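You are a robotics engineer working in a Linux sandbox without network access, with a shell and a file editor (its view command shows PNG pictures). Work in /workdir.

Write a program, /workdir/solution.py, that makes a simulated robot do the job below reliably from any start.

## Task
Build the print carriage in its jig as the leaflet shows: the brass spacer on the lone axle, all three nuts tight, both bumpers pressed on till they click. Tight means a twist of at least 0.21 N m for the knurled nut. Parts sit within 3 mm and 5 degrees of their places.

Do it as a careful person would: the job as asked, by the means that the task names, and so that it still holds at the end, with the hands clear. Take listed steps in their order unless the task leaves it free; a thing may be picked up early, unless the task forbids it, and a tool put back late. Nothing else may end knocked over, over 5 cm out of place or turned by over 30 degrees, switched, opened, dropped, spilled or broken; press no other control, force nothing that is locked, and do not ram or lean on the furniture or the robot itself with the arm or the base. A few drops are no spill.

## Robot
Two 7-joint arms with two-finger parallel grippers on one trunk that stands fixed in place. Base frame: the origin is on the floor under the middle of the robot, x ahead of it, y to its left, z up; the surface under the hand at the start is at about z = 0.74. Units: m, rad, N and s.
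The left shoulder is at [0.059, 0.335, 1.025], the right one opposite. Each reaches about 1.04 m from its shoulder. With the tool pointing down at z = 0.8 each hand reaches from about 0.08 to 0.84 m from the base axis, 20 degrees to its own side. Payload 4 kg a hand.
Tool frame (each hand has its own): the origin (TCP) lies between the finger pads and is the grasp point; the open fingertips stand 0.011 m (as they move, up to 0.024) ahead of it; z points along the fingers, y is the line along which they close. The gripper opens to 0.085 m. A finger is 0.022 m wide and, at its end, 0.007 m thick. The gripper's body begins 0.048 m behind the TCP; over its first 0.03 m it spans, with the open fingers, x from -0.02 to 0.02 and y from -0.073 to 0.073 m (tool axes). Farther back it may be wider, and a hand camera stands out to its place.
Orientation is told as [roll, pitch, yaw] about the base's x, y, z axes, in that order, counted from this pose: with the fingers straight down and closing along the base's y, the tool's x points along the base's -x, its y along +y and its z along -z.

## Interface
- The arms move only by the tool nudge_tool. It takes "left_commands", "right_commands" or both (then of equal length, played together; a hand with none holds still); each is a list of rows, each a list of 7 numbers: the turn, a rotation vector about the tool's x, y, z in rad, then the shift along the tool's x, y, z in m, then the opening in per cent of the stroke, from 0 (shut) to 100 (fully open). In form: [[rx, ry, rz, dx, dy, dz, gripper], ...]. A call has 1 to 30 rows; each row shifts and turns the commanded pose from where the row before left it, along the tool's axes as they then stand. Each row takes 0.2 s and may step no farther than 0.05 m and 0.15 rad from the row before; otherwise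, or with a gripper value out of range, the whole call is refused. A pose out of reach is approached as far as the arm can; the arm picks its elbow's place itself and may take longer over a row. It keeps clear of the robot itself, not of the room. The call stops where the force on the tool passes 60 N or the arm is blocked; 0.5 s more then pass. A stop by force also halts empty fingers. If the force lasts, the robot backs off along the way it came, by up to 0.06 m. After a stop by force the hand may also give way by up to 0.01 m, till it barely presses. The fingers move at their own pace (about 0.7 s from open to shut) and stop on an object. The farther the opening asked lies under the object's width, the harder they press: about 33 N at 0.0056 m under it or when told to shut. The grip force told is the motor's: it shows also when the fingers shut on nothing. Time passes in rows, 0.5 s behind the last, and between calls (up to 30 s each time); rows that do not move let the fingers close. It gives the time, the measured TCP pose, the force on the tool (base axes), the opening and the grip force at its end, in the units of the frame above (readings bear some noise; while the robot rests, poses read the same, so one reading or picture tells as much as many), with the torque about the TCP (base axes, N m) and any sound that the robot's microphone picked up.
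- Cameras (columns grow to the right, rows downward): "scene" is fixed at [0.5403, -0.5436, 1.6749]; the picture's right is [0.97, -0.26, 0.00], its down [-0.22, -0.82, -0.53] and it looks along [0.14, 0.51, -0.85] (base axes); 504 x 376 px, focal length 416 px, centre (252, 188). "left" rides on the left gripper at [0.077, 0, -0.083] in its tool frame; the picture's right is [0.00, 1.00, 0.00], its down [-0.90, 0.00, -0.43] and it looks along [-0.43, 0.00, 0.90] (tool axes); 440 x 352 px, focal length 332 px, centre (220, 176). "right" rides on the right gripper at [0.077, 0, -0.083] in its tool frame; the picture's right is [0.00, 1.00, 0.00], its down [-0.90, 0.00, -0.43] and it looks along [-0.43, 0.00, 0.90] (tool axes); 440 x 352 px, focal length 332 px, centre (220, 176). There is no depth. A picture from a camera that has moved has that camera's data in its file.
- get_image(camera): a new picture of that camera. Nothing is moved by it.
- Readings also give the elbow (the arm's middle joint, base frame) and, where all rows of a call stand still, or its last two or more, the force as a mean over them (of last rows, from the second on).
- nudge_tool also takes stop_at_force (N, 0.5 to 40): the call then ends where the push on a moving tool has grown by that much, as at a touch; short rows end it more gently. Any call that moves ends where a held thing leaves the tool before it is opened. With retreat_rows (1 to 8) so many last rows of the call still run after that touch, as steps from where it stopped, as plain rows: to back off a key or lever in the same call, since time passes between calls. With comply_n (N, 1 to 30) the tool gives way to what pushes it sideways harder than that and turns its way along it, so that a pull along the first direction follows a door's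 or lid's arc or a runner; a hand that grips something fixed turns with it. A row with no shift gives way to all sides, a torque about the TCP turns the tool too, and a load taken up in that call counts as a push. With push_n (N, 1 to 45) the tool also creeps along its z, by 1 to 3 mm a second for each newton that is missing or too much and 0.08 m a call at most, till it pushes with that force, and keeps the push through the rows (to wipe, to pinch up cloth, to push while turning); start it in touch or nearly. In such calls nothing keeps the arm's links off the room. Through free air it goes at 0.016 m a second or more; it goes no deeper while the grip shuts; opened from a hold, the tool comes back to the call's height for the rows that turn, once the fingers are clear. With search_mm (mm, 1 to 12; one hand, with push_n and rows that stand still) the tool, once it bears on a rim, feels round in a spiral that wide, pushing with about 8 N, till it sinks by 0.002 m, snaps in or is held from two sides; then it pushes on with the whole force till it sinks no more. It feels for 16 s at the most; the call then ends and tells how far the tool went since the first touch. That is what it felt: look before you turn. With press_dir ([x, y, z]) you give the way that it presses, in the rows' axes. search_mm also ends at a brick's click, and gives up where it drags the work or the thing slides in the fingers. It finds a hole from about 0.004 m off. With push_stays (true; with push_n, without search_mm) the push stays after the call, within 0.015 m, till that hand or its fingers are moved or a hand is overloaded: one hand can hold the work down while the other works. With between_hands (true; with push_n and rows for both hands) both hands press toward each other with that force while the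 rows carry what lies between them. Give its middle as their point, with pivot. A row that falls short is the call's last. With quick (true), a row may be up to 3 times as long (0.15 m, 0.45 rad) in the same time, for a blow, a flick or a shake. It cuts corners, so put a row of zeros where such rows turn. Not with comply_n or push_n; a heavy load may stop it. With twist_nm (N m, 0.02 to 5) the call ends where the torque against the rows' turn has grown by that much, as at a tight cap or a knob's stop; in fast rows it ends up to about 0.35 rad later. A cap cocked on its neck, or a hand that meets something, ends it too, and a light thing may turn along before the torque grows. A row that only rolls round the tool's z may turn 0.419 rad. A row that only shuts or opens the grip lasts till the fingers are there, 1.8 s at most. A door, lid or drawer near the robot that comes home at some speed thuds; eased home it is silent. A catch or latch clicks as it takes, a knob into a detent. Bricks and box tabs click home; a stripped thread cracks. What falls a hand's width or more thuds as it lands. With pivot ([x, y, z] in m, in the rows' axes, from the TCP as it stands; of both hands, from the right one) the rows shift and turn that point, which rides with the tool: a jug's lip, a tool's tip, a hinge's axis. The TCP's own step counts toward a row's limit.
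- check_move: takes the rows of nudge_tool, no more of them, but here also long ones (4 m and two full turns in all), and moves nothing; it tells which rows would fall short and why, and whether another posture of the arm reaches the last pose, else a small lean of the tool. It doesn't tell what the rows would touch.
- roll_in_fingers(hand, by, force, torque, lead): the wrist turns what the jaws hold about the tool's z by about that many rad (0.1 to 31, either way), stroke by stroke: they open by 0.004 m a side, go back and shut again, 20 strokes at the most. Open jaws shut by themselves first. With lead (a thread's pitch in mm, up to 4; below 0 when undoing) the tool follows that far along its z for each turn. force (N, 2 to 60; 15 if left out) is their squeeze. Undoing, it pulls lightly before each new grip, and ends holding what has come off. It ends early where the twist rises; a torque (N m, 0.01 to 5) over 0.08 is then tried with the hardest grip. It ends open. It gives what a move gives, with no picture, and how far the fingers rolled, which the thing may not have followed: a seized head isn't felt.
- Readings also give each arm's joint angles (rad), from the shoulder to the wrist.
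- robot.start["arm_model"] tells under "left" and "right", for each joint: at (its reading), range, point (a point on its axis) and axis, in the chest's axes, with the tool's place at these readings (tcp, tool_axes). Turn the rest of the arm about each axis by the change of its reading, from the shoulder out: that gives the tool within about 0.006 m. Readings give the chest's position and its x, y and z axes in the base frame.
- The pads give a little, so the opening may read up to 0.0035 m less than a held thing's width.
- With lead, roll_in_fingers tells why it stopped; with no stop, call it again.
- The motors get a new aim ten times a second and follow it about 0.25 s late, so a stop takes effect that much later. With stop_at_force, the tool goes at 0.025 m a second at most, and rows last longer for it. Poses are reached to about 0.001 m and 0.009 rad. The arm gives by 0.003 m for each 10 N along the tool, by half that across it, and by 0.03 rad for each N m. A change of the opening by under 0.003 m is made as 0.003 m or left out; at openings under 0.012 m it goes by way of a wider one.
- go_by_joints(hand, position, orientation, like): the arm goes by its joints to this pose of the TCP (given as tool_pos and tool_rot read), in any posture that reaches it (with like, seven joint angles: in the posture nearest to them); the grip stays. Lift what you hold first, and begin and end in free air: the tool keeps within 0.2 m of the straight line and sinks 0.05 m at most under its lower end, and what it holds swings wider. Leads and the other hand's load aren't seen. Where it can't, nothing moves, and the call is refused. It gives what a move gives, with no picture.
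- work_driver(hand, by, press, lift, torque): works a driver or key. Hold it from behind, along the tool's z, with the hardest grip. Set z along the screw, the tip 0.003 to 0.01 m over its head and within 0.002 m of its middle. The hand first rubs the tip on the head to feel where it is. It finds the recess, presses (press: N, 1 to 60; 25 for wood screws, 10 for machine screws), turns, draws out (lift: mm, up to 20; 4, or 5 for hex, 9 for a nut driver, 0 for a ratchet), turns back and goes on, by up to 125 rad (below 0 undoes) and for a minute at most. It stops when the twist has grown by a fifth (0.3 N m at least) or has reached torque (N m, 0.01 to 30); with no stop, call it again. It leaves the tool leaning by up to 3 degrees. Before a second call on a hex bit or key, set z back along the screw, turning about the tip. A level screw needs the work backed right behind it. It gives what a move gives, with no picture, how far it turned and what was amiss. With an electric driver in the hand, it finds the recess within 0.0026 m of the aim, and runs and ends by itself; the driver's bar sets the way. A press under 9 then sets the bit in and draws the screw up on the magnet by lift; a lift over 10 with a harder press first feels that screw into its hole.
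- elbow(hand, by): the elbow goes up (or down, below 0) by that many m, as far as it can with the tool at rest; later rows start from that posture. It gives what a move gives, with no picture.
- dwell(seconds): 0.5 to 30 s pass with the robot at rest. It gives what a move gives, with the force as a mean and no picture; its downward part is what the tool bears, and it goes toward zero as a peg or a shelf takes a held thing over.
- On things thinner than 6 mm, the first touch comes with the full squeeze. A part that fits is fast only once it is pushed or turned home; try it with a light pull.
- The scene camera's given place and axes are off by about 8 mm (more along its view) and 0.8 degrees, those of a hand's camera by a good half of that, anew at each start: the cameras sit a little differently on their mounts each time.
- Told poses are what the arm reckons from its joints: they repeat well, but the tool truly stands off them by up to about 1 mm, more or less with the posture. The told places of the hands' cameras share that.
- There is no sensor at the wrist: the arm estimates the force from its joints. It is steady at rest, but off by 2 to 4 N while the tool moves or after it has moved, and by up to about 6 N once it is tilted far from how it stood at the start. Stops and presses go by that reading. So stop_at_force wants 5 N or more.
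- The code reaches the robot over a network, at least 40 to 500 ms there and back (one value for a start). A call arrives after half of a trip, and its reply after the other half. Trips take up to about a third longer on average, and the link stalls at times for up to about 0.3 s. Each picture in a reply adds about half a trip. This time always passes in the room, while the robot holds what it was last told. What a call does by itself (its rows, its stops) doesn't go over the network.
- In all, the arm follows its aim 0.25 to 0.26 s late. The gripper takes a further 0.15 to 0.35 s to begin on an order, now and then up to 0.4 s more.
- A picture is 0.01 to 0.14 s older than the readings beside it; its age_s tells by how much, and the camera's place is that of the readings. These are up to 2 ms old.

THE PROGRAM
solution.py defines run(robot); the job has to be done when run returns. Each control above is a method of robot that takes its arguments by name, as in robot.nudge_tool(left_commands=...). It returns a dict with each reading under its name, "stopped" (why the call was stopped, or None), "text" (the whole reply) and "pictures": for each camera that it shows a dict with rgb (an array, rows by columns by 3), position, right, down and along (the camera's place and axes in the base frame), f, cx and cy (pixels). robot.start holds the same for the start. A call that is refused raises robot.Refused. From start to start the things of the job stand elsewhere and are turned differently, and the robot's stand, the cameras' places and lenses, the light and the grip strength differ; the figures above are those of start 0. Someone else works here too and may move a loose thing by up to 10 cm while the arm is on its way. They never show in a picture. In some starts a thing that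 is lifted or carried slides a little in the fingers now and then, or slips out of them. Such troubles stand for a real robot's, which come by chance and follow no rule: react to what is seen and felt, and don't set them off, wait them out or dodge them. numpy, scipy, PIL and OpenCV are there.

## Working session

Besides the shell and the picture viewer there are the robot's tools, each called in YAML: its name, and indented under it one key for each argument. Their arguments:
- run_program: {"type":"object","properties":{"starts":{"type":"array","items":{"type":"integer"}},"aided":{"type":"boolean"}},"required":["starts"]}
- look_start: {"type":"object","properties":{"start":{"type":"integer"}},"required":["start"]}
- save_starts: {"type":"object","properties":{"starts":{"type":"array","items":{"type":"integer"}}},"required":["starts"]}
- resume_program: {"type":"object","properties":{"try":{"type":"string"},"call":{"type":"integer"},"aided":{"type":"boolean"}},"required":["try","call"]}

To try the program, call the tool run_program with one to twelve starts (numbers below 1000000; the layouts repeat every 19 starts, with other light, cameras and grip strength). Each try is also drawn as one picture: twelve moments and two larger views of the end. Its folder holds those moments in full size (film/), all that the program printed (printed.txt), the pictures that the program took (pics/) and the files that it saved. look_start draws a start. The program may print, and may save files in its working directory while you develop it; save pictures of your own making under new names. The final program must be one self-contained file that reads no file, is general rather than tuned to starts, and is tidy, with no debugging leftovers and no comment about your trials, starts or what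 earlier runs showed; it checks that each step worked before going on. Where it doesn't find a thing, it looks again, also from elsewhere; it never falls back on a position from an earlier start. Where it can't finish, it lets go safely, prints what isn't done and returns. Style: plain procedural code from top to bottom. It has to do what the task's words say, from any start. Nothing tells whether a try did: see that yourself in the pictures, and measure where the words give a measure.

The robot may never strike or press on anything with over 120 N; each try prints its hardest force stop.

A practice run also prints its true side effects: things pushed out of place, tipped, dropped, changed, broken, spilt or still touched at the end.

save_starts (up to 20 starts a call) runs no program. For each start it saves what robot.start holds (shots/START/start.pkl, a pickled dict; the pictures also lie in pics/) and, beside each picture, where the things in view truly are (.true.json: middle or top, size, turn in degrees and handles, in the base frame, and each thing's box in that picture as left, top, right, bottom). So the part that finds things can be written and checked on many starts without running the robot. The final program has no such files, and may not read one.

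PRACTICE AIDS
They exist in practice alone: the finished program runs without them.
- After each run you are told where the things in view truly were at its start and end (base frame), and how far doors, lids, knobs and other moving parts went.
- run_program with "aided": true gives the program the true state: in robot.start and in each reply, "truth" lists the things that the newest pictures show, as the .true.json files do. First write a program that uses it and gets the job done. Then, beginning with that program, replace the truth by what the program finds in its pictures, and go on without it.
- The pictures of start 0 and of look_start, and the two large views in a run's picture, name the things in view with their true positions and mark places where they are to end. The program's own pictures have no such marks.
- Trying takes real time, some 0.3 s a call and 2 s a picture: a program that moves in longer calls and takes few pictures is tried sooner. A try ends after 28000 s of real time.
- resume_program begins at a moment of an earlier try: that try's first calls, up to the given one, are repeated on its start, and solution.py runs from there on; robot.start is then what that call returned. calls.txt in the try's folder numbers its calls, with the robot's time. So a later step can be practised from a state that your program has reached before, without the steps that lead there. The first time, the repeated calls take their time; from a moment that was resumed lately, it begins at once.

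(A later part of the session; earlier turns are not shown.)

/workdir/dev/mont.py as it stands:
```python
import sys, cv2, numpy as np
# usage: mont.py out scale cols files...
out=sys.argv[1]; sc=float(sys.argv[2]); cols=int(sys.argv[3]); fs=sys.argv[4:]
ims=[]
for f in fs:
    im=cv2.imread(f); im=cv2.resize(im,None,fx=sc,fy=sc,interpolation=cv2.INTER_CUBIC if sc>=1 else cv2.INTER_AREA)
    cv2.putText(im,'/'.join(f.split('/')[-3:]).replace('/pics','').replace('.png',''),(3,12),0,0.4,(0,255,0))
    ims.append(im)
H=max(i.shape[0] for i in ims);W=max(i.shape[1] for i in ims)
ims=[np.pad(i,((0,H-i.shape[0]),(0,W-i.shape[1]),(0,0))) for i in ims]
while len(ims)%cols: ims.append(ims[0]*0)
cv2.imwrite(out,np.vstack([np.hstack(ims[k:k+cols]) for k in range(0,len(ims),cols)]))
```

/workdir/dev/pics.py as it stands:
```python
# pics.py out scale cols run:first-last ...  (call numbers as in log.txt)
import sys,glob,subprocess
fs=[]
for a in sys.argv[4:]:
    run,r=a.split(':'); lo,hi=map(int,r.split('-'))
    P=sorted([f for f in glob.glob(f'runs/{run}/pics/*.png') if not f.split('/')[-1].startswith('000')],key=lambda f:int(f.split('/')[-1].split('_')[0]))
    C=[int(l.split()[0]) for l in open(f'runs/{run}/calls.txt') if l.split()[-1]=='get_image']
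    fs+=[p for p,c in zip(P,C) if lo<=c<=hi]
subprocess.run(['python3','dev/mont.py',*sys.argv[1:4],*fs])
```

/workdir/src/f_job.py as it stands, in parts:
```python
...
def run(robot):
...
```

run_program:
  starts: [119,120,121,122,124,125,126,142,111,123]
  aided: false

```text
start 119: the program ran to its end; ended at 1128 s after 414 calls; force stops 0; side effects: none; picture: runs/027_start119/film.png
truly, at the start (base frame, m): round wheel spacer middle [0.281, -0.103, 0.746], turned -55.0 degrees; guide wheel middle [0.638, 0.178, 0.747], turned 7.0 degrees; round wheel spacer middle [0.565, 0.224, 0.746], turned -15.0 degrees; guide wheel middle [0.43, 0.234, 0.747], turned -157.0 degrees; hex wheel spacer middle [0.317, 0.129, 0.746], turned 161.0 degrees; guide wheel middle [0.379, 0.412, 0.747], turned -76.0 degrees; wheel yoke middle [0.356, -0.305, 0.745], turned 14.0 degrees; knurled nut middle [0.638, -0.029, 0.749], turned -104.0 degrees; knurled nut middle [0.327, 0.01, 0.749], turned -50.0 degrees; knurled nut middle [0.381, -0.129, 0.749], turned -135.0 degrees; end bumper middle [0.329, -0.05, 0.75], turned -64.0 degrees; end bumper middle [0.654, -0.082, 0.75], turned -165.0 degrees; carriage plate middle [0.49, 0.03, 0.783], turned -90.0 degrees; leaflet middle [0.787, -0.041, 0.873], turned -92.0 degrees
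truly, at the end (base frame, m): guide wheel middle [0.524, 0.087, 0.783], turned -24.0 degrees; guide wheel middle [0.454, 0.03, 0.783], turned 173.0 degrees; guide wheel middle [0.523, -0.028, 0.783], turned -127.0 degrees; wheel yoke middle [0.488, 0.031, 0.8], turned -90.0 degrees; knurled nut middle [0.524, 0.088, 0.814], turned -119.0 degrees; knurled nut middle [0.454, 0.03, 0.814], turned -45.0 degrees; knurled nut middle [0.524, -0.028, 0.814], turned -136.0 degrees; end bumper middle [0.454, 0.108, 0.774], turned -64.0 degrees; end bumper middle [0.454, -0.048, 0.774], turned -136.0 degrees
1128 The carriage is built.

start 120: the program ran to its end; ended at 1203 s after 457 calls; force stops 0; side effects: none; picture: runs/027_start120/film.png
truly, at the start (base frame, m): round wheel spacer middle [0.39, -0.01, 0.746], turned 37.0 degrees; guide wheel middle [0.581, 0.334, 0.747], turned 163.0 degrees; round wheel spacer middle [0.408, 0.226, 0.746], turned 104.0 degrees; guide wheel middle [0.364, 0.359, 0.747], turned -174.0 degrees; hex wheel spacer middle [0.304, 0.058, 0.746], turned -100.0 degrees; guide wheel middle [0.547, 0.243, 0.747], turned -4.0 degrees; wheel yoke middle [0.469, -0.396, 0.745], turned 156.0 degrees; knurled nut middle [0.32, -0.003, 0.749], turned 103.0 degrees; knurled nut middle [0.345, -0.088, 0.749], turned -144.0 degrees; knurled nut middle [0.393, -0.212, 0.749], turned -166.0 degrees; end bumper middle [0.643, -0.371, 0.75], turned 169.0 degrees; end bumper middle [0.295, -0.152, 0.75], turned 138.0 degrees; carriage plate middle [0.49, -0.02, 0.783], turned -90.0 degrees; leaflet middle [0.829, 0.057, 0.873], turned -101.0 degrees
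truly, at the end (base frame, m): guide wheel middle [0.454, -0.02, 0.783], turned 118.0 degrees; guide wheel middle [0.524, 0.038, 0.783], turned 144.0 degrees; guide wheel middle [0.523, -0.079, 0.783], turned -33.0 degrees; wheel yoke middle [0.489, -0.019, 0.8], turned -90.0 degrees; knurled nut middle [0.524, 0.038, 0.814], turned 16.0 degrees; knurled nut middle [0.454, -0.02, 0.814], turned -162.0 degrees; knurled nut middle [0.524, -0.078, 0.814], turned -179.0 degrees; end bumper middle [0.454, 0.058, 0.774], turned -169.0 degrees
319 the bumper is not squarely in the fingers.
345 the bumper is not squarely in the fingers.
1203 The carriage is built.

start 121: the program ran to its end; ended at 1279 s after 413 calls; force stops 0; side effects: none; picture: runs/027_start121/film.png
truly, at the start (base frame, m): round wheel spacer middle [0.602, 0.258, 0.746], turned 132.0 degrees; guide wheel middle [0.404, -0.213, 0.747], turned 169.0 degrees; guide wheel middle [0.406, 0.011, 0.747], turned 2.0 degrees; hex wheel spacer middle [0.416, 0.171, 0.746], turned 19.0 degrees; guide wheel middle [0.544, 0.159, 0.747], turned -153.0 degrees; wheel yoke middle [0.483, -0.4, 0.745], turned -134.0 degrees; knurled nut middle [0.38, -0.086, 0.749], turned -49.0 degrees; knurled nut middle [0.504, -0.276, 0.749], turned 29.0 degrees; knurled nut middle [0.741, -0.241, 0.749], turned -143.0 degrees; end bumper middle [0.339, -0.225, 0.75], turned 137.0 degrees; end bumper middle [0.322, -0.343, 0.75], turned 81.0 degrees; carriage plate middle [0.54, -0.07, 0.783], turned -90.0 degrees; leaflet middle [0.858, 0.058, 0.873], turned -71.0 degrees; cam roller middle [0.877, -0.585, 0.768], turned -115.0 degrees
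truly, at the end (base frame, m): guide wheel middle [0.574, -0.128, 0.783], turned 169.0 degrees; hex wheel spacer middle [0.504, -0.07, 0.77], turned -31.0 degrees; guide wheel middle [0.574, -0.012, 0.783], turned -168.0 degrees
1279 The carriage is built.

start 122: the program ran to its end; ended at 1452 s after 537 calls; force stops 0; side effects: none; picture: runs/027_start122/film.png
truly, at the start (base frame, m): round wheel spacer middle [0.433, 0.492, 0.746], turned 9.0 degrees; guide wheel middle [0.439, 0.063, 0.747], turned -151.0 degrees; round wheel spacer middle [0.584, 0.486, 0.746], turned 89.0 degrees; guide wheel middle [0.621, 0.346, 0.747], turned -7.0 degrees; hex wheel spacer middle [0.469, 0.415, 0.746], turned 155.0 degrees; guide wheel middle [0.623, 0.426, 0.747], turned 39.0 degrees; wheel yoke middle [0.662, -0.225, 0.745], turned 114.0 degrees; knurled nut middle [0.679, -0.064, 0.749], turned -72.0 degrees; knurled nut middle [0.517, -0.32, 0.749], turned -145.0 degrees; knurled nut middle [0.394, -0.147, 0.749], turned 46.0 degrees; end bumper middle [0.491, 0.225, 0.75], turned -3.0 degrees; end bumper middle [0.584, -0.06, 0.75], turned -120.0 degrees; carriage plate middle [0.59, 0.13, 0.783], turned -90.0 degrees
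truly, at the end (base frame, m): guide wheel middle [0.555, 0.13, 0.783], turned -133.0 degrees; guide wheel middle [0.624, 0.188, 0.783], turned -22.0 degrees; guide wheel middle [0.625, 0.072, 0.783], turned -2.0 degrees; wheel yoke middle [0.589, 0.131, 0.8], turned -90.0 degrees; knurled nut middle [0.624, 0.188, 0.814], turned -44.0 degrees; knurled nut middle [0.624, 0.072, 0.814], turned -136.0 degrees; knurled nut middle [0.554, 0.13, 0.814], turned -143.0 degrees; end bumper middle [0.554, 0.208, 0.774], turned 12.0 degrees; end bumper middle [0.554, 0.052, 0.774], turned -114.0 degrees
166 the round spacer is not seen on its seat.
429 the bumper is not squarely in the fingers.
462 the bumper is not squarely in the fingers.
496 the bumper is not squarely in the fingers.
1452 The carriage is built.

start 124: the program ran to its end; ended at 1101 s after 416 calls; force stops 0; side effects: none; picture: runs/027_start124/film.png
truly, at the start (base frame, m): round wheel spacer middle [0.597, 0.285, 0.746], turned -163.0 degrees; guide wheel middle [0.521, 0.302, 0.747], turned 69.0 degrees; round wheel spacer middle [0.697, 0.187, 0.746], turned 149.0 degrees; guide wheel middle [0.416, 0.273, 0.747], turned -152.0 degrees; hex wheel spacer middle [0.399, 0.16, 0.746], turned -82.0 degrees; guide wheel middle [0.478, 0.417, 0.747], turned -19.0 degrees; wheel yoke middle [0.621, -0.33, 0.745], turned -35.0 degrees; knurled nut middle [0.478, -0.186, 0.749], turned -162.0 degrees; knurled nut middle [0.485, -0.31, 0.749], turned 76.0 degrees; knurled nut middle [0.469, -0.259, 0.749], turned -99.0 degrees; end bumper middle [0.764, -0.171, 0.75], turned 165.0 degrees; end bumper middle [0.464, -0.011, 0.75], turned 162.0 degrees; carriage plate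 middle [0.59, 0.03, 0.783], turned -90.0 degrees
truly, at the end (base frame, m): guide wheel middle [0.623, -0.028, 0.783], turned 44.0 degrees; round wheel spacer middle [0.624, -0.029, 0.77], turned 121.0 degrees; guide wheel middle [0.553, 0.03, 0.783], turned 43.0 degrees; guide wheel middle [0.624, 0.088, 0.783], turned -50.0 degrees; wheel yoke middle [0.589, 0.03, 0.8], turned -90.0 degrees; knurled nut middle [0.554, 0.03, 0.814], turned -152.0 degrees; knurled nut middle [0.624, -0.028, 0.814], turned 94.0 degrees; knurled nut middle [0.624, 0.088, 0.814], turned -84.0 degrees; end bumper middle [0.554, -0.048, 0.774], turned 165.0 degrees; end bumper middle [0.554, 0.108, 0.774], turned -175.0 degrees
1101 The carriage is built.

start 125: the program ran to its end; ended at 1124 s after 450 calls; force stops 0; side effects: none; picture: runs/027_start125/film.png
truly, at the start (base frame, m): round wheel spacer middle [0.67, 0.36, 0.746], turned -55.0 degrees; guide wheel middle [0.751, 0.458, 0.747], turned 2.0 degrees; round wheel spacer middle [0.578, 0.287, 0.746], turned -19.0 degrees; guide wheel middle [0.507, 0.38, 0.747], turned -123.0 degrees; hex wheel spacer middle [0.509, 0.1, 0.746], turned 112.0 degrees; guide wheel middle [0.524, 0.264, 0.747], turned 98.0 degrees; wheel yoke middle [0.58, -0.178, 0.745], turned -50.0 degrees; knurled nut middle [0.549, -0.324, 0.749], turned -97.0 degrees; knurled nut middle [0.484, 0.044, 0.749], turned -21.0 degrees; knurled nut middle [0.49, -0.025, 0.749], turned 82.0 degrees; end bumper middle [0.719, -0.289, 0.75], turned 100.0 degrees; end bumper middle [0.462, -0.094, 0.75], turned 168.0 degrees; carriage plate middle [0.64, 0.08, 0.783], turned -90.0 degrees
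truly, at the end (base frame, m): guide wheel middle [0.674, 0.022, 0.783], turned -27.0 degrees; guide wheel middle [0.604, 0.08, 0.783], turned -152.0 degrees; guide wheel middle [0.674, 0.138, 0.783], turned 83.0 degrees; wheel yoke middle [0.639, 0.079, 0.8], turned -90.0 degrees; knurled nut middle [0.674, 0.022, 0.814], turned -89.0 degrees; knurled nut middle [0.674, 0.138, 0.814], turned -3.0 degrees; knurled nut middle [0.604, 0.08, 0.814], turned 94.0 degrees; end bumper middle [0.604, 0.002, 0.774], turned 130.0 degrees; end bumper middle [0.604, 0.158, 0.774], turned 18.0 degrees
661 the left hand was stopped on its way: stopped in row 3 (left hand): the held thing left the tool; the commande
1124 The carriage is built.

start 126: the program ran to its end; ended at 1206 s after 478 calls; force stops 0; side effects: none; picture: runs/027_start126/film.png
truly, at the start (base frame, m): round wheel spacer middle [0.677, 0.335, 0.746], turned 165.0 degrees; guide wheel middle [0.506, -0.065, 0.747], turned 124.0 degrees; round wheel spacer middle [0.749, 0.15, 0.746], turned -134.0 degrees; guide wheel middle [0.609, 0.249, 0.747], turned 78.0 degrees; hex wheel spacer middle [0.535, 0.239, 0.746], turned -77.0 degrees; guide wheel middle [0.769, -0.025, 0.747], turned 170.0 degrees; wheel yoke middle [0.917, -0.264, 0.745], turned -64.0 degrees; knurled nut middle [0.748, -0.197, 0.749], turned -55.0 degrees; knurled nut middle [0.563, -0.349, 0.749], turned -174.0 degrees; knurled nut middle [0.493, -0.303, 0.749], turned 13.0 degrees; end bumper middle [0.594, -0.247, 0.75], turned -51.0 degrees; end bumper middle [0.647, -0.463, 0.75], turned 116.0 degrees; carriage plate middle [0.64, -0.02, 0.783], turned -90.0 degrees
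truly, at the end (base frame, m): guide wheel middle [0.674, -0.078, 0.783], turned 109.0 degrees; guide wheel middle [0.675, 0.038, 0.783], turned 63.0 degrees; guide wheel middle [0.605, -0.02, 0.783], turned 171.0 degrees; wheel yoke middle [0.638, -0.02, 0.8], turned -90.0 degrees; knurled nut middle [0.604, -0.02, 0.814], turned -60.0 degrees; knurled nut middle [0.674, 0.038, 0.814], turned -135.0 degrees; knurled nut middle [0.674, -0.078, 0.814], turned 26.0 degrees; end bumper middle [0.604, 0.058, 0.774], turned -22.0 degrees; end bumper middle [0.604, -0.098, 0.774], turned 146.0 degrees
438 the yoke is not between the fingers.
1206 The carriage is built.

start 142: the program ran to its end; ended at 1349 s after 507 calls; force stops 0; side effects: none; picture: runs/027_start142/film.png
truly, at the start (base frame, m): round wheel spacer middle [0.762, 0.27, 0.746], turned 168.0 degrees; guide wheel middle [0.835, 0.182, 0.747], turned 25.0 degrees; round wheel spacer middle [0.668, 0.237, 0.746], turned -84.0 degrees; guide wheel middle [0.581, 0.322, 0.747], turned 132.0 degrees; hex wheel spacer middle [0.56, 0.036, 0.746], turned 106.0 degrees; guide wheel middle [0.545, 0.225, 0.747], turned -101.0 degrees; wheel yoke middle [0.815, -0.199, 0.745], turned 93.0 degrees; knurled nut middle [0.576, -0.109, 0.749], turned 172.0 degrees; knurled nut middle [0.606, -0.158, 0.749], turned -79.0 degrees; knurled nut middle [0.529, -0.247, 0.749], turned -156.0 degrees; end bumper middle [0.543, 0.163, 0.75], turned -154.0 degrees; end bumper middle [0.5, -0.055, 0.75], turned -112.0 degrees; carriage plate middle [0.69, 0.03, 0.783], turned -90.0 degrees
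truly, at the end (base frame, m): guide wheel middle [0.723, -0.028, 0.783], turned 172.0 degrees; guide wheel middle [0.654, 0.03, 0.783], turned 115.0 degrees; guide wheel middle [0.724, 0.088, 0.783], turned -146.0 degrees; wheel yoke middle [0.689, 0.03, 0.8], turned -90.0 degrees; knurled nut middle [0.724, 0.088, 0.814], turned 173.0 degrees; knurled nut middle [0.724, -0.028, 0.814], turned -87.0 degrees; knurled nut middle [0.654, 0.03, 0.814], turned -111.0 degrees; end bumper middle [0.654, 0.108, 0.774], turned -155.0 degrees
366 the wheel is not between the fingers.
1349 The carriage is built.

start 111: the program ran to its end; ended at 1215 s after 423 calls; force stops 0; side effects: none; picture: runs/027_start111/film.png
truly, at the start (base frame, m): round wheel spacer middle [0.626, 0.158, 0.746], turned 153.0 degrees; guide wheel middle [0.321, 0.094, 0.747], turned 113.0 degrees; round wheel spacer middle [0.357, 0.326, 0.746], turned -38.0 degrees; guide wheel middle [0.466, 0.555, 0.747], turned 158.0 degrees; hex wheel spacer middle [0.458, 0.396, 0.746], turned -179.0 degrees; guide wheel middle [0.528, 0.373, 0.747], turned -56.0 degrees; wheel yoke middle [0.528, -0.264, 0.745], turned 2.0 degrees; knurled nut middle [0.62, 0.229, 0.749], turned -130.0 degrees; knurled nut middle [0.404, -0.051, 0.749], turned 39.0 degrees; knurled nut middle [0.601, -0.067, 0.749], turned -52.0 degrees; end bumper middle [0.298, -0.03, 0.75], turned -152.0 degrees; end bumper middle [0.663, -0.148, 0.75], turned 179.0 degrees; carriage plate middle [0.49, 0.13, 0.783], turned -90.0 degrees; leaflet middle [0.808, 0.219, 0.873], turned -101.0 degrees
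truly, at the end (base frame, m): guide wheel middle [0.525, 0.187, 0.783], turned 71.0 degrees; guide wheel middle [0.525, 0.072, 0.783], turned 121.0 degrees; guide wheel middle [0.454, 0.129, 0.783], turned -78.0 degrees; wheel yoke middle [0.489, 0.129, 0.8], turned -90.0 degrees; knurled nut middle [0.524, 0.187, 0.814], turned -159.0 degrees; knurled nut middle [0.524, 0.071, 0.814], turned 13.0 degrees; knurled nut middle [0.454, 0.129, 0.814], turned -67.0 degrees; end bumper middle [0.454, 0.051, 0.774], turned 30.0 degrees; end bumper middle [0.455, 0.207, 0.774], turned -151.0 degrees; carriage plate middle [0.49, 0.129, 0.783], turned -90.0 degrees
1215 The carriage is built.

start 123: the program ran to its end; ended at 1302 s after 486 calls; force stops 0; side effects: none; picture: runs/027_start123/film.png
truly, at the start (base frame, m): round wheel spacer middle [0.762, 0.27, 0.746], turned 168.0 degrees; guide wheel middle [0.835, 0.182, 0.747], turned 25.0 degrees; round wheel spacer middle [0.668, 0.237, 0.746], turned -84.0 degrees; guide wheel middle [0.581, 0.322, 0.747], turned 132.0 degrees; hex wheel spacer middle [0.56, 0.036, 0.746], turned 106.0 degrees; guide wheel middle [0.545, 0.225, 0.747], turned -102.0 degrees; wheel yoke middle [0.815, -0.2, 0.745], turned 93.0 degrees; knurled nut middle [0.576, -0.109, 0.749], turned 172.0 degrees; knurled nut middle [0.606, -0.158, 0.749], turned -79.0 degrees; knurled nut middle [0.529, -0.248, 0.749], turned -156.0 degrees; end bumper middle [0.543, 0.163, 0.75], turned -154.0 degrees; end bumper middle [0.5, -0.055, 0.75], turned -112.0 degrees; carriage plate middle [0.69, 0.03, 0.783], turned -90.0 degrees
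truly, at the end (base frame, m): guide wheel middle [0.724, -0.029, 0.783], turned 23.0 degrees; guide wheel middle [0.655, 0.029, 0.783], turned 116.0 degrees; guide wheel middle [0.725, 0.087, 0.783], turned -147.0 degrees; wheel yoke middle [0.689, 0.03, 0.8], turned -90.0 degrees; knurled nut middle [0.724, 0.087, 0.814], turned 178.0 degrees; knurled nut middle [0.654, 0.03, 0.814], turned -119.0 degrees; end bumper middle [0.654, 0.108, 0.774], turned -155.0 degrees
92 the brass spacer is not between the fingers.
349 the wheel has to be taken another way.
1302 The carriage is built.
```

```bash
cd /workdir
cat > dev/lastpics.py <<'E'
import sys,glob,subprocess
fs=[sorted(glob.glob(f'{r}/pics/*_right.png'),key=lambda f:int(f.split('/')[-1].split('_')[0]))[-1] for r in sorted(glob.glob(f'runs/{sys.argv[1]}*'))]
subprocess.run(['python3','dev/mont.py','/tmp/m.png','0.8','4',*fs])
E
python3 dev/lastpics.py 027; grep -B6 "not squarely" runs/027_start120/log.txt runs/027_start122/log.txt runs/025_start110/log.txt -h | cut -c1-170 | grep -E "locate|nudge . 1 |PRINT|stop_at"; awk '$1>135 && $1<260' runs/027_start122/log.txt | cut -c1-230 | head -60
```

```text
 314.3 #180 locate bumper d(mm) [0.0, 0.1, 0.0, 0.1] 0.83
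 317.7 #182   . nudge r 7 {'stop_at_force': 7} [0.6439, -0.372, 0.7694] [0.002, 0.0, -0.52] F [0.1, -0.5, 0.0] w 0.0392
 319.1 #183   . nudge r 1  [0.6439, -0.372, 0.7696] [0.002, 0.0, -0.52] F [0.1, -0.6, 0.7] w 0.0189
 319.1 #183 PRINT Trying again: the bumper is not squarely in the fingers.
 340.6 #198 locate bumper d(mm) [0.2, 0.2, 0.0, 0.4] 0.83
 344.0 #200   . nudge r 7 {'stop_at_force': 7} [0.6425, -0.3707, 0.7688] [-0.002, 0.0, -0.524] F [-0.7, -1.0, 1.8] w 0.0392
 345.4 #201   . nudge r 1  [0.6426, -0.3707, 0.7692] [-0.002, 0.0, -0.524] F [-0.6, -1.0, 2.0] w 0.0189
 345.4 #201 PRINT Trying again: the bumper is not squarely in the fingers.
 423.5 #229 locate bumper d(mm) [-0.1, 0.1, 0.0, 0.1] 1.00
 427.4 #231   . nudge l 7 {'stop_at_force': 7} [0.5844, -0.06, 0.7692] [0.002, 0.0, -0.263] F [1.0, 0.3, 0.2] w 0.0395
 428.9 #232   . nudge l 1  [0.5845, -0.0601, 0.7696] [0.002, -0.002, -0.263] F [1.1, 0.2, 0.5] w 0.0187
 428.9 #232 PRINT Trying again: the bumper is not squarely in the fingers.
 456.6 #247 locate bumper d(mm) [0.1, -0.2, 0.0, -0.1] 0.96
 460.6 #249   . nudge l 7 {'stop_at_force': 7} [0.5846, -0.0611, 0.7685] [-0.001, 0.004, -0.264] F [0.6, 0.1, -0.6] w 0.0387
 462.0 #250   . nudge l 1  [0.5846, -0.0611, 0.7687] [-0.001, 0.004, -0.264] F [0.6, 0.2, -0.3] w 0.0187
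 462.0 #250 PRINT Trying again: the bumper is not squarely in the fingers.
 494.4 #265   . nudge r 10 {'stop_at_force': 7} [0.5822, -0.0603, 0.7662] [-0.002, 0.0, -0.052] F [0.6, -2.5, 1.2] w 0.0393
 495.9 #266   . nudge r 1  [0.5822, -0.0603, 0.7665] [-0.002, 0.0, -0.052] F [0.7, -2.5, 1.2] w 0.0
 495.9 #266 PRINT Trying again: the bumper is not squarely in the fingers.
 313.1 #182 locate bumper d(mm) [0.1, -0.1, 0.0, 0.1] 1.00
 316.6 #184   . nudge r 7 {'stop_at_force': 7} [0.5664, -0.2967, 0.7678] [-0.002, -0.001, -0.342] F [1.9, 0.0, 0.5] w 0.0391
 318.0 #185   . nudge r 1  [0.5665, -0.2967, 0.7682] [-0.002, -0.003, -0.342] F [1.9, 0.0, 0.9] w 0.0189
 318.0 #185 PRINT Trying again: the bumper is not squarely in the fingers.
 136.1 #70    . nudge l 10  [0.3796, 0.4496, 1.0008] [0.004, -0.004, 0.96] F [0.8, -0.2, -0.8] w 0.0853
 137.3 #71    . go_by l 0  [0.38, 0.4491, 1.0005] [0.005, -0.003, 0.958] F [0.9, -0.2, -0.8] w 0.0853
 137.3 #71  STEP round spacer [('whe', 0.624, 0.427), ('whe', 0.622, 0.347), ('yok', 0.66, -0.225), ('nut', 0.393, -0.147), ('nut', 0.517, -0.32), ('bum', 0.584, -0.061), ('nut', 0.679, -0.062), ('bum', 0.489, 0.226), ('whe', 0.43
 137.3 #71  PLAN_MOVE  round spacer ((0.034,0.058,0),(0.034,-0.058,0)) -> {cost=0.01911 part={kind=round spacer pose=[0.585, 0.4872, 0.74, 0.0036] trust=0.8806 tilt=None} hand=left grip={kind=round spacer lean=0 offset=[0.0, 0.0, 
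 138.5 #72    . nudge l 1  [0.38, 0.4491, 1.0006] [0.005, -0.003, 0.958] F [0.8, -0.2, -0.8] w 0.0853
 140.8 #73    . nudge l 7  [0.5848, 0.4871, 0.8452] [0.002, 0.002, 0.794] F [0.8, -0.1, -1.6] w 0.0853
 140.8 #74  CONFIRM -> {kind=round spacer pose=[0.5845, 0.4867, 0.74, -0.0002] trust=0.8806 tilt=None} [0.4s]
 143.8 #75    . nudge l 4  [0.584, 0.4866, 0.791] [0.0, 0.0, 0.787] F [0.9, 0.1, -1.0] w 0.0372
 143.8 #76  locate round spacer d(mm) [-0.3, -0.0, 0.0, -0.2] 0.79
 145.5 #77    . nudge l 2  [0.584, 0.4866, 0.791] [0.0, 0.0, 0.787] F [1.0, 0.1, -1.0] w 0.0372
 147.9 #78    . nudge l 8 {'stop_at_force': 7} [0.5842, 0.4864, 0.7657] [0.002, 0.0, 0.787] F [0.5, 0.5, 0.4] w 0.0372
 149.5 #79    . nudge l 1  [0.5843, 0.4864, 0.7659] [0.0, 0.0, 0.787] F [0.5, 0.4, 0.6] w 0.0205
 150.9 #80    . nudge l 3  [0.5842, 0.4863, 0.8021] [0.0, 0.0, 0.787] F [0.8, 0.8, -1.9] w 0.0205
 154.7 #81    . nudge l 16  [0.6251, 0.0739, 0.8524] [0.0, 0.002, 0.003] F [0.1, 0.2, -0.3] w 0.0 stopped in row 16 (left hand): the held thing left the tool; the commanded pose is now the measured one
 156.2 #82    . nudge l 1  [0.6248, 0.0739, 0.8523] [-0.002, 0.002, 0.003] F [0.0, 0.2, -0.3] w 0.012
 157.6 #83    . nudge l 3  [0.6252, 0.0737, 0.8656] [-0.002, 0.002, 0.003] F [1.0, -0.4, -1.5] w 0.012
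 159.3 #84    . nudge l 2  [0.6244, 0.0723, 0.866] [0.005, -0.003, -0.028] F [0.9, 0.3, -0.3] w 0.0853
 160.7 #85    . nudge l 3  [0.6241, 0.0725, 0.844] [0.005, -0.003, -0.028] F [0.7, 0.0, -0.4] w 0.0853
 160.7 #86  locate round spacer d(mm) [-2.9, 0.5, -0.0, -2.5] 0.12
 162.6 #87    . nudge l 3  [0.6247, 0.0722, 0.8665] [0.003, -0.003, -0.028] F [0.8, -0.5, -1.3] w 0.0853
 164.9 #88    . nudge l 7  [0.6249, 0.0718, 0.8659] [0.006, -0.002, 0.777] F [0.9, 0.7, -1.6] w 0.0853
 166.3 #89    . nudge l 3  [0.6251, 0.0722, 0.8444] [0.005, -0.002, 0.775] F [0.8, 0.0, -0.5] w 0.0853
 166.3 #90  locate round spacer d(mm) [-1.5, 3.8, -0.0, 0.2] 0.09
 166.3 #90  SEEN_SEATED  left round spacer (0.034,-0.058,0) -> False [0.1s]
 166.3 #90  PRINT Trying again: the round spacer is not seen on its seat.
 167.8 #91    . nudge l 1  [0.625, 0.0723, 0.8441] [0.005, -0.002, 0.775] F [0.7, 0.1, -0.6] w 0.0853
 169.2 #92    . nudge l 3  [0.6244, 0.0724, 0.866] [0.007, -0.002, 0.775] F [0.4, -0.2, -1.7] w 0.0853
 172.5 #93    . nudge l 12  [0.3807, 0.4504, 0.9975] [-0.002, 0.003, 0.958] F [0.7, -0.9, -0.8] w 0.0853
 173.7 #94    . go_by l 0  [0.3797, 0.4496, 1.0009] [-0.004, 0.003, 0.958] F [0.9, 0.1, -1.5] w 0.0853
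 177.0 #95    . nudge l 12  [0.6251, 0.0736, 0.89] [-0.002, -0.097, -0.124] F [-0.2, 0.9, 0.0] w 0.0853
 177.0 #96  STRAYS   round spacer -> ([0.6171, 0.1233, 0.789]) [0.2s]
 179.5 #97    . nudge l 3  [0.6169, 0.1237, 0.8749] [-0.002, 0.002, -0.059] F [0.7, 0.1, -0.5] w 0.0853
 183.4 #99    . nudge l 13  [0.6176, 0.1236, 0.8749] [0.0, 0.003, 1.546] F [0.1, -0.5, -1.0] w 0.0853
 187.3 #101   . nudge l 13  [0.6172, 0.1237, 0.8749] [0.002, 0.0, -3.138] F [0.7, 0.1, 0.0] w 0.0853
 187.3 #102   fit 1 [0.6194 0.1249 0.7698] tilt 0 trust 0.57 []
 187.3 #102 EXAMINE  left round spacer [0.6171, 0.1233, 0.789] -> {kind=round spacer pose=[0.6194, 0.1249, 0.7638, -0.9814] trust=0.5701 tilt=8.342e-05 waist=[0.6194, 0.1249, 0.7698] axes=arr} [1.1s]
 187.3 #102 WAY_TO_FETCH {kind=round spacer pose=[0.6194, 0.1249, 0.7638, -0.9814] trust=0.5701 tilt=8.342e-05 waist=[0.6194, 0.1249, 0.7698] axes=arr} arr -> (0.3575,left,{kind=round spacer lean=0 offset=[0.0, 0.0, 0.026] turn=0.
 191.5 #103   . nudge l 9  [0.6198, 0.125, 0.8662] [-0.004, -0.002, 2.159] F [0.5, -0.1, 0.3] w 0.0372
 193.1 #104   . nudge l 4  [0.6197, 0.1249, 0.825] [-0.004, -0.002, 2.161] F [0.5, 0.6, -0.9] w 0.0372
 195.9 #105   . nudge l 10 {'stop_at_force': 7} [0.6201, 0.1247, 0.7896] [-0.004, -0.002, 2.161] F [0.1, 0.7, -0.9] w 0.0372
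 197.3 #106   . nudge l 1  [0.6203, 0.1246, 0.79] [-0.004, -0.002, 2.161] F [0.1, 0.8, -0.6] w 0.0205
 199.1 #107   . nudge l 5  [0.6192, 0.1251, 0.8294] [-0.004, -0.002, 2.161] F [0.5, -0.1, -2.6] w 0.0205
 199.1 #107 RESTING_POSE  left left -> [0.4596, 0.13, 0.7662, 0.0, -0.0, 2.0482] [0.0s]
 201.5 #108   . nudge l 8  [0.4598, 0.1302, 0.8018] [0.007, 0.002, 2.05] F [0.5, 0.2, -1.0] w 0.0205
 203.0 #109   . nudge l 3  [0.4595, 0.1303, 0.781] [0.007, 0.002, 2.05] F [0.7, 0.1, -0.4] w 0.0205
 206.0 #110   . nudge l 12 {'stop_at_force': 7} [0.46, 0.1298, 0.7657] [0.005, 0.002, 2.051] F [0.9, 0.2, 0.5] w 0.0205 stopped in row 11 (left hand): the force on the tool changed by as much as was asked; the commanded pose now l
 207.4 #111   . nudge l 1  [0.46, 0.1298, 0.7657] [0.005, 0.002, 2.051] F [1.0, 0.1, 0.1] w 0.0325
 209.4 #112   . nudge l 6  [0.4593, 0.13, 0.8171] [0.005, 0.002, 2.051] F [0.2, -0.5, -1.9] w 0.0325
 209.4 #112 RESCUE  {kind=round spacer pose=[0.6194, 0.1249, 0.7638, -0.9814] trust=0.5701 tilt=8.342e-05 waist=[0.6194, 0.1249, 0.7698] axes=arr} -> None [0.2s]
 210.9 #113   . nudge l 1  [0.4594, 0.1299, 0.8169] [0.005, 0.002, 2.051] F [0.1, -0.5, -1.8] w 0.0445
 212.1 #114   . nudge l 2  [0.4594, 0.1299, 0.817] [0.005, 0.002, 2.051] F [0.2, -0.7, -1.8] w 0.0445
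 215.2 #115   . nudge l 10  [0.3812, 0.4508, 0.9999] [-0.002, 0.002, 0.955] F [0.3, -0.6, -0.3] w 0.0445
 217.2 #116   . go_by l 0  [0.3799, 0.4502, 0.9999] [-0.002, 0.003, 0.953] F [-0.1, 0.1, -0.6] w 0.0445
 217.2 #116 SEARCH  round spacer 2 -> None [1.9s]
 217.2 #116 PLAN_MOVE  round spacer ((0.034,0.058,0),(0.034,-0.058,0)) -> {cost=0.01249 part={kind=round spacer pose=[0.4593, 0.1307, 0.74, 1.5246] trust=0.5 tilt=None} hand=left grip={kind=round spacer lean=0 offset=[0.0, 0.0, 0.
 219.3 #117   . nudge l 1  [0.3798, 0.4503, 0.9998] [0.0, 0.005, 0.956] F [0.2, 0.7, -0.6] w 0.0853
 222.2 #118   . nudge l 10  [0.4588, 0.1304, 0.8456] [-0.002, 0.002, -0.045] F [0.3, 1.0, 0.3] w 0.0853
 222.2 #119 CONFIRM -> {kind=round spacer pose=[0.4596, 0.1303, 0.74, 0.0766] trust=0.9254 tilt=None} [0.5s]
 224.9 #120   . nudge l 4  [0.4592, 0.1296, 0.7914] [0.0, 0.003, -0.185] F [1.0, 0.1, -0.7] w 0.0367
 224.9 #121 locate round spacer d(mm) [-0.1, 0.1, -0.0, -1.8] 0.78
```

View /tmp/m.png

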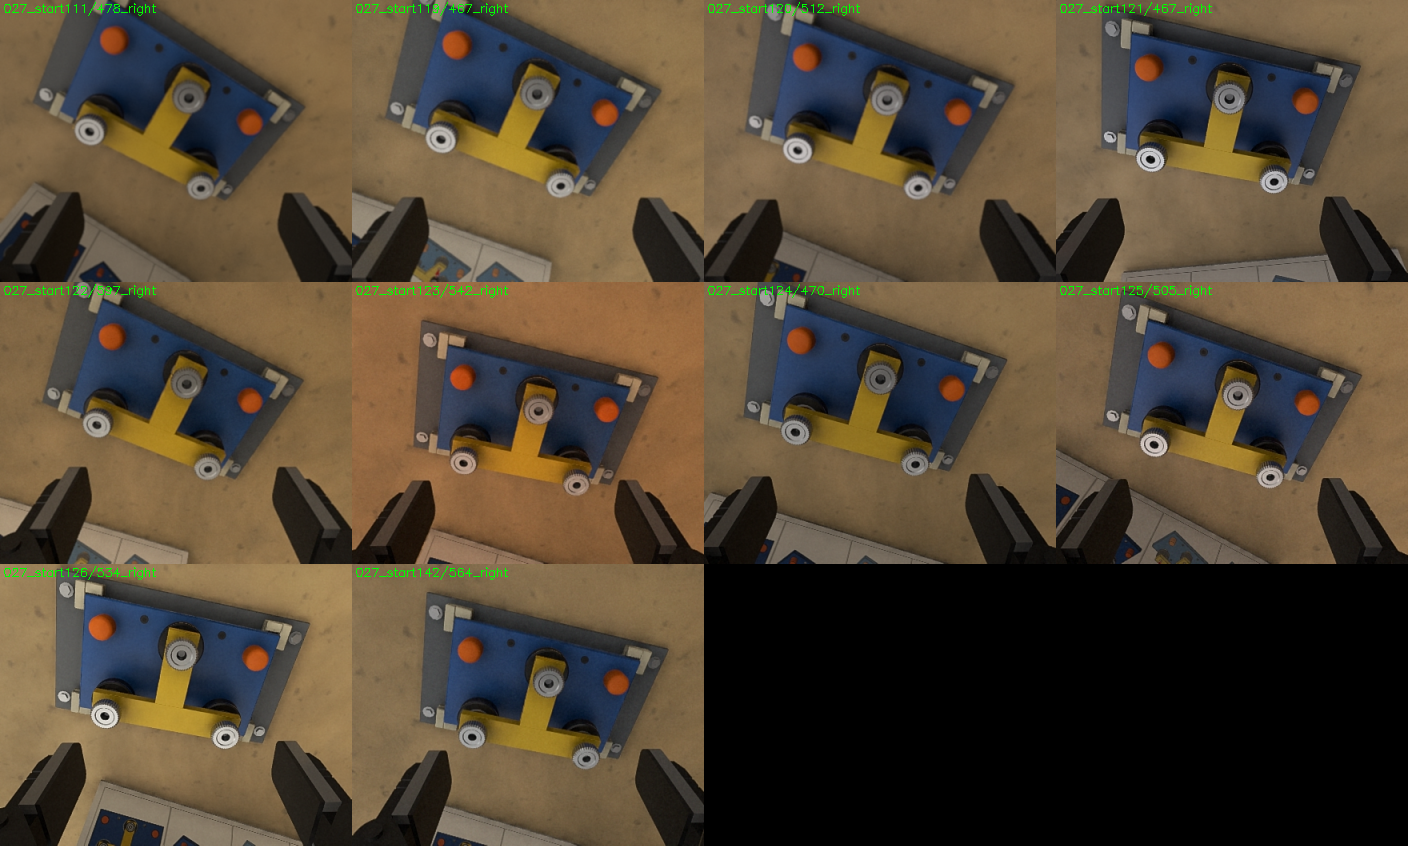

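```bash
cd /workdir && awk '$1>460 && $1<560' runs/027_start122/log.txt | cut -c1-250 | grep -v "go_by" | head -52; python3 dev/pics.py /tmp/m.png 0.9 4 027_start122:247-275
```

```text
 460.6 #249   . nudge l 7 {'stop_at_force': 7} [0.5846, -0.0611, 0.7685] [-0.001, 0.004, -0.264] F [0.6, 0.1, -0.6] w 0.0387
 462.0 #250   . nudge l 1  [0.5846, -0.0611, 0.7687] [-0.001, 0.004, -0.264] F [0.6, 0.2, -0.3] w 0.0187
 462.0 #250 PRINT Trying again: the bumper is not squarely in the fingers.
 463.4 #251   . nudge l 1  [0.5846, -0.0611, 0.7687] [-0.001, 0.004, -0.264] F [0.7, 0.2, -0.5] w 0.0305
 465.2 #252   . nudge l 5  [0.5851, -0.0607, 0.8046] [-0.001, 0.004, -0.265] F [0.5, 0.1, -2.5] w 0.0305
 469.1 #253   . nudge l 15  [0.377, 0.4496, 0.9994] [-0.002, -0.005, 0.965] F [0.1, 0.3, -1.2] w 0.0305
 473.4 #255   . nudge r 12  [0.5846, -0.0595, 0.8896] [0.002, -0.101, 0.173] F [-2.4, -2.3, 0.2] w 0.0853
 473.4 #256 STRAYS   bumper -> ([0.5825, -0.0607, 0.752]) [0.1s]
 475.8 #257   . nudge r 3  [0.5822, -0.0605, 0.8382] [-0.002, -0.002, 0.171] F [-1.6, 0.3, -0.1] w 0.0853
 479.7 #259   . nudge r 13  [0.5824, -0.0605, 0.8388] [-0.002, 0.0, -1.423] F [-1.0, -1.6, -0.2] w 0.0853
 483.6 #261   . nudge r 13  [0.5826, -0.0603, 0.8383] [0.0, 0.0, -3.025] F [-1.7, 1.0, -1.7] w 0.0853
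 483.6 #262   fit 2 [ 0.5834 -0.0603  0.7503] tilt 0 trust 0.93 []
 483.6 #262 EXAMINE  right bumper [0.5825, -0.0607, 0.752] -> {kind=bumper pose=[0.5834, -0.0603, 0.7403, 0.2083] trust=0.934 tilt=0.0004618 waist=[0.5834, -0.0603, 0.7503] axes=arr} [0.9s]
 483.6 #262 WAY_TO_FETCH {kind=bumper pose=[0.5834, -0.0603, 0.7403, 0.2083] trust=0.934 tilt=0.0004618 waist=[0.5834, -0.0603, 0.7503] axes=arr} arr -> (0.01939,right,{kind=bumper lean=0 offset=[0.0, 0.0, 0.0259] turn=0.5236 symmetry=24 span=0.023 s
 490.4 #263   . nudge r 23  [0.5827, -0.0607, 0.8052] [-0.002, 0.0, -0.051] F [-0.2, -0.6, 0.1] w 0.0393
 491.6 #264   . nudge r 2  [0.5826, -0.0605, 0.8011] [-0.002, 0.0, -0.052] F [0.6, 0.1, 0.9] w 0.0393
 494.4 #265   . nudge r 10 {'stop_at_force': 7} [0.5822, -0.0603, 0.7662] [-0.002, 0.0, -0.052] F [0.6, -2.5, 1.2] w 0.0393
 495.9 #266   . nudge r 1  [0.5822, -0.0603, 0.7665] [-0.002, 0.0, -0.052] F [0.7, -2.5, 1.2] w 0.0
 495.9 #266 PRINT Trying again: the bumper is not squarely in the fingers.
 497.3 #267   . nudge r 1  [0.5822, -0.0603, 0.7665] [-0.002, 0.0, -0.052] F [0.6, -2.5, 1.1] w 0.012
 499.1 #268   . nudge r 5  [0.5828, -0.061, 0.8049] [-0.002, 0.0, -0.052] F [0.5, -0.2, 0.1] w 0.012
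 502.4 #269   . nudge r 12  [0.3791, -0.4505, 0.9996] [0.004, 0.0, -0.96] F [0.3, -0.1, -0.7] w 0.012
 506.8 #271   . nudge r 12  [0.5832, -0.06, 0.8897] [-0.002, -0.103, 0.176] F [-1.1, 0.0, 0.9] w 0.0853
 506.8 #272 STRAYS   bumper -> () [0.1s]
 509.4 #273   . nudge r 4  [0.5825, -0.0605, 0.9904] [0.0, -0.105, 0.176] F [-0.1, -1.5, -0.1] w 0.0853
 509.4 #274 STRAYS   bumper -> () [0.2s]
 512.4 #275   . nudge r 5  [0.569, 0.0805, 0.9243] [0.002, 0.0, 0.38] F [-0.6, -0.1, 0.4] w 0.0853
 512.4 #276 STRAYS   bumper -> () [0.1s]
 518.6 #277   . nudge r 22  [0.5887, 0.1304, 0.8884] [0.003, 0.002, -2.487] F [-0.9, 0.3, -1.2] w 0.0853
 518.6 #278 STRAYS   bumper -> () [0.1s]
 520.7 #279   . nudge r 1  [0.5888, 0.1303, 0.8886] [0.003, 0.002, -2.485] F [-0.9, 0.3, -1.1] w 0.0853
 521.9 #280   . nudge r 2  [0.5888, 0.1303, 0.8887] [0.003, 0.002, -2.485] F [-1.0, 0.2, -1.1] w 0.0853
 526.1 #281   . nudge r 16  [0.3805, -0.4505, 1.0005] [-0.004, -0.002, -0.963] F [-0.4, -1.9, -1.9] w 0.0853
 527.8 #282 SEARCH  bumper 2 -> None [2.4s]
 527.8 #282 PLAN_MOVE  bumper ((-0.036,0.078,0),(-0.036,-0.078,0)) -> {cost=0.412 part={kind=bumper pose=[0.4988, -0.0686, 0.74, 0.0018] trust=1 tilt=None} hand=right grip={kind=bumper lean=0 offset=[0.0, 0.0, 0.0289] turn=0.5236 symmetry=24 span=0.0
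 529.6 #283   . nudge r 1  [0.3799, -0.45, 1.0] [-0.004, -0.002, -0.963] F [-0.6, -0.6, -1.2] w 0.0853
 532.9 #284   . nudge r 11  [0.4986, -0.0684, 0.849] [0.002, -0.002, 0.264] F [0.2, 0.9, 0.5] w 0.0853
 532.9 #285 CONFIRM -> {kind=bumper pose=[0.4993, -0.0669, 0.74, -0.0001] trust=1 tilt=None} [0.3s]
 535.3 #286   . nudge r 4  [0.4986, -0.0673, 0.7912] [0.002, 0.001, 0.263] F [0.1, -0.7, -1.6] w 0.0395
 535.3 #287 locate bumper d(mm) [-0.0, -0.2, 0.0, -0.2] 1.00
 537.0 #288   . nudge r 2  [0.4989, -0.0673, 0.7916] [0.002, 0.0, 0.263] F [0.0, -0.6, -1.6] w 0.0395
 539.2 #289   . nudge r 7 {'stop_at_force': 7} [0.4992, -0.0671, 0.7686] [0.002, 0.0, 0.262] F [-0.1, -0.7, 0.4] w 0.0395
 540.6 #290   . nudge r 1  [0.4992, -0.0672, 0.7688] [0.002, 0.0, 0.262] F [0.0, -0.8, 0.8] w 0.0195
 542.0 #291   . nudge r 3  [0.4994, -0.0669, 0.805] [0.002, 0.0, 0.262] F [-0.3, -1.7, -0.2] w 0.0195
 544.1 #292   . nudge r 6  [0.5535, 0.0527, 0.8158] [0.004, 0.0, 0.263] F [-1.2, -1.9, 0.1] w 0.022
 545.7 #293   . nudge r 4  [0.5538, 0.0525, 0.8071] [0.002, 0.001, 0.262] F [0.8, -0.5, -0.7] w 0.0227
 546.9 #294   . nudge r 2  [0.5539, 0.0526, 0.8076] [0.002, 0.0, 0.262] F [0.7, -0.5, -0.6] w 0.0227
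 546.9 #294 BRING_OVER  right [0.5537, 0.0524, 0.7928, 0.0, -0.0, 6.547] 0.0107 -> None [0.0s]
 549.8 #295   . nudge r 12 {'stop_at_force': 7} [0.5535, 0.0521, 0.794] [0.002, 0.0, 0.263] F [-0.6, -0.5, 1.4] w 0.0227 stopped in row 10 (right hand): the force on the tool changed by as much as was asked; the commanded pose now lies on the row's l
 551.3 #296   . nudge r 1  [0.5535, 0.0521, 0.7939] [0.002, 0.0, 0.263] F [-0.6, -0.4, 0.7] w 0.0348
 553.1 #297   . nudge r 5  [0.5535, 0.0526, 0.8201] [0.002, 0.0, 0.263] F [-0.8, 0.1, -0.9] w 0.0348
 554.7 #298   . nudge r 1  [0.5536, 0.0526, 0.8199] [0.002, 0.0, 0.263] F [-0.8, 0.1, -0.9] w 0.0
```

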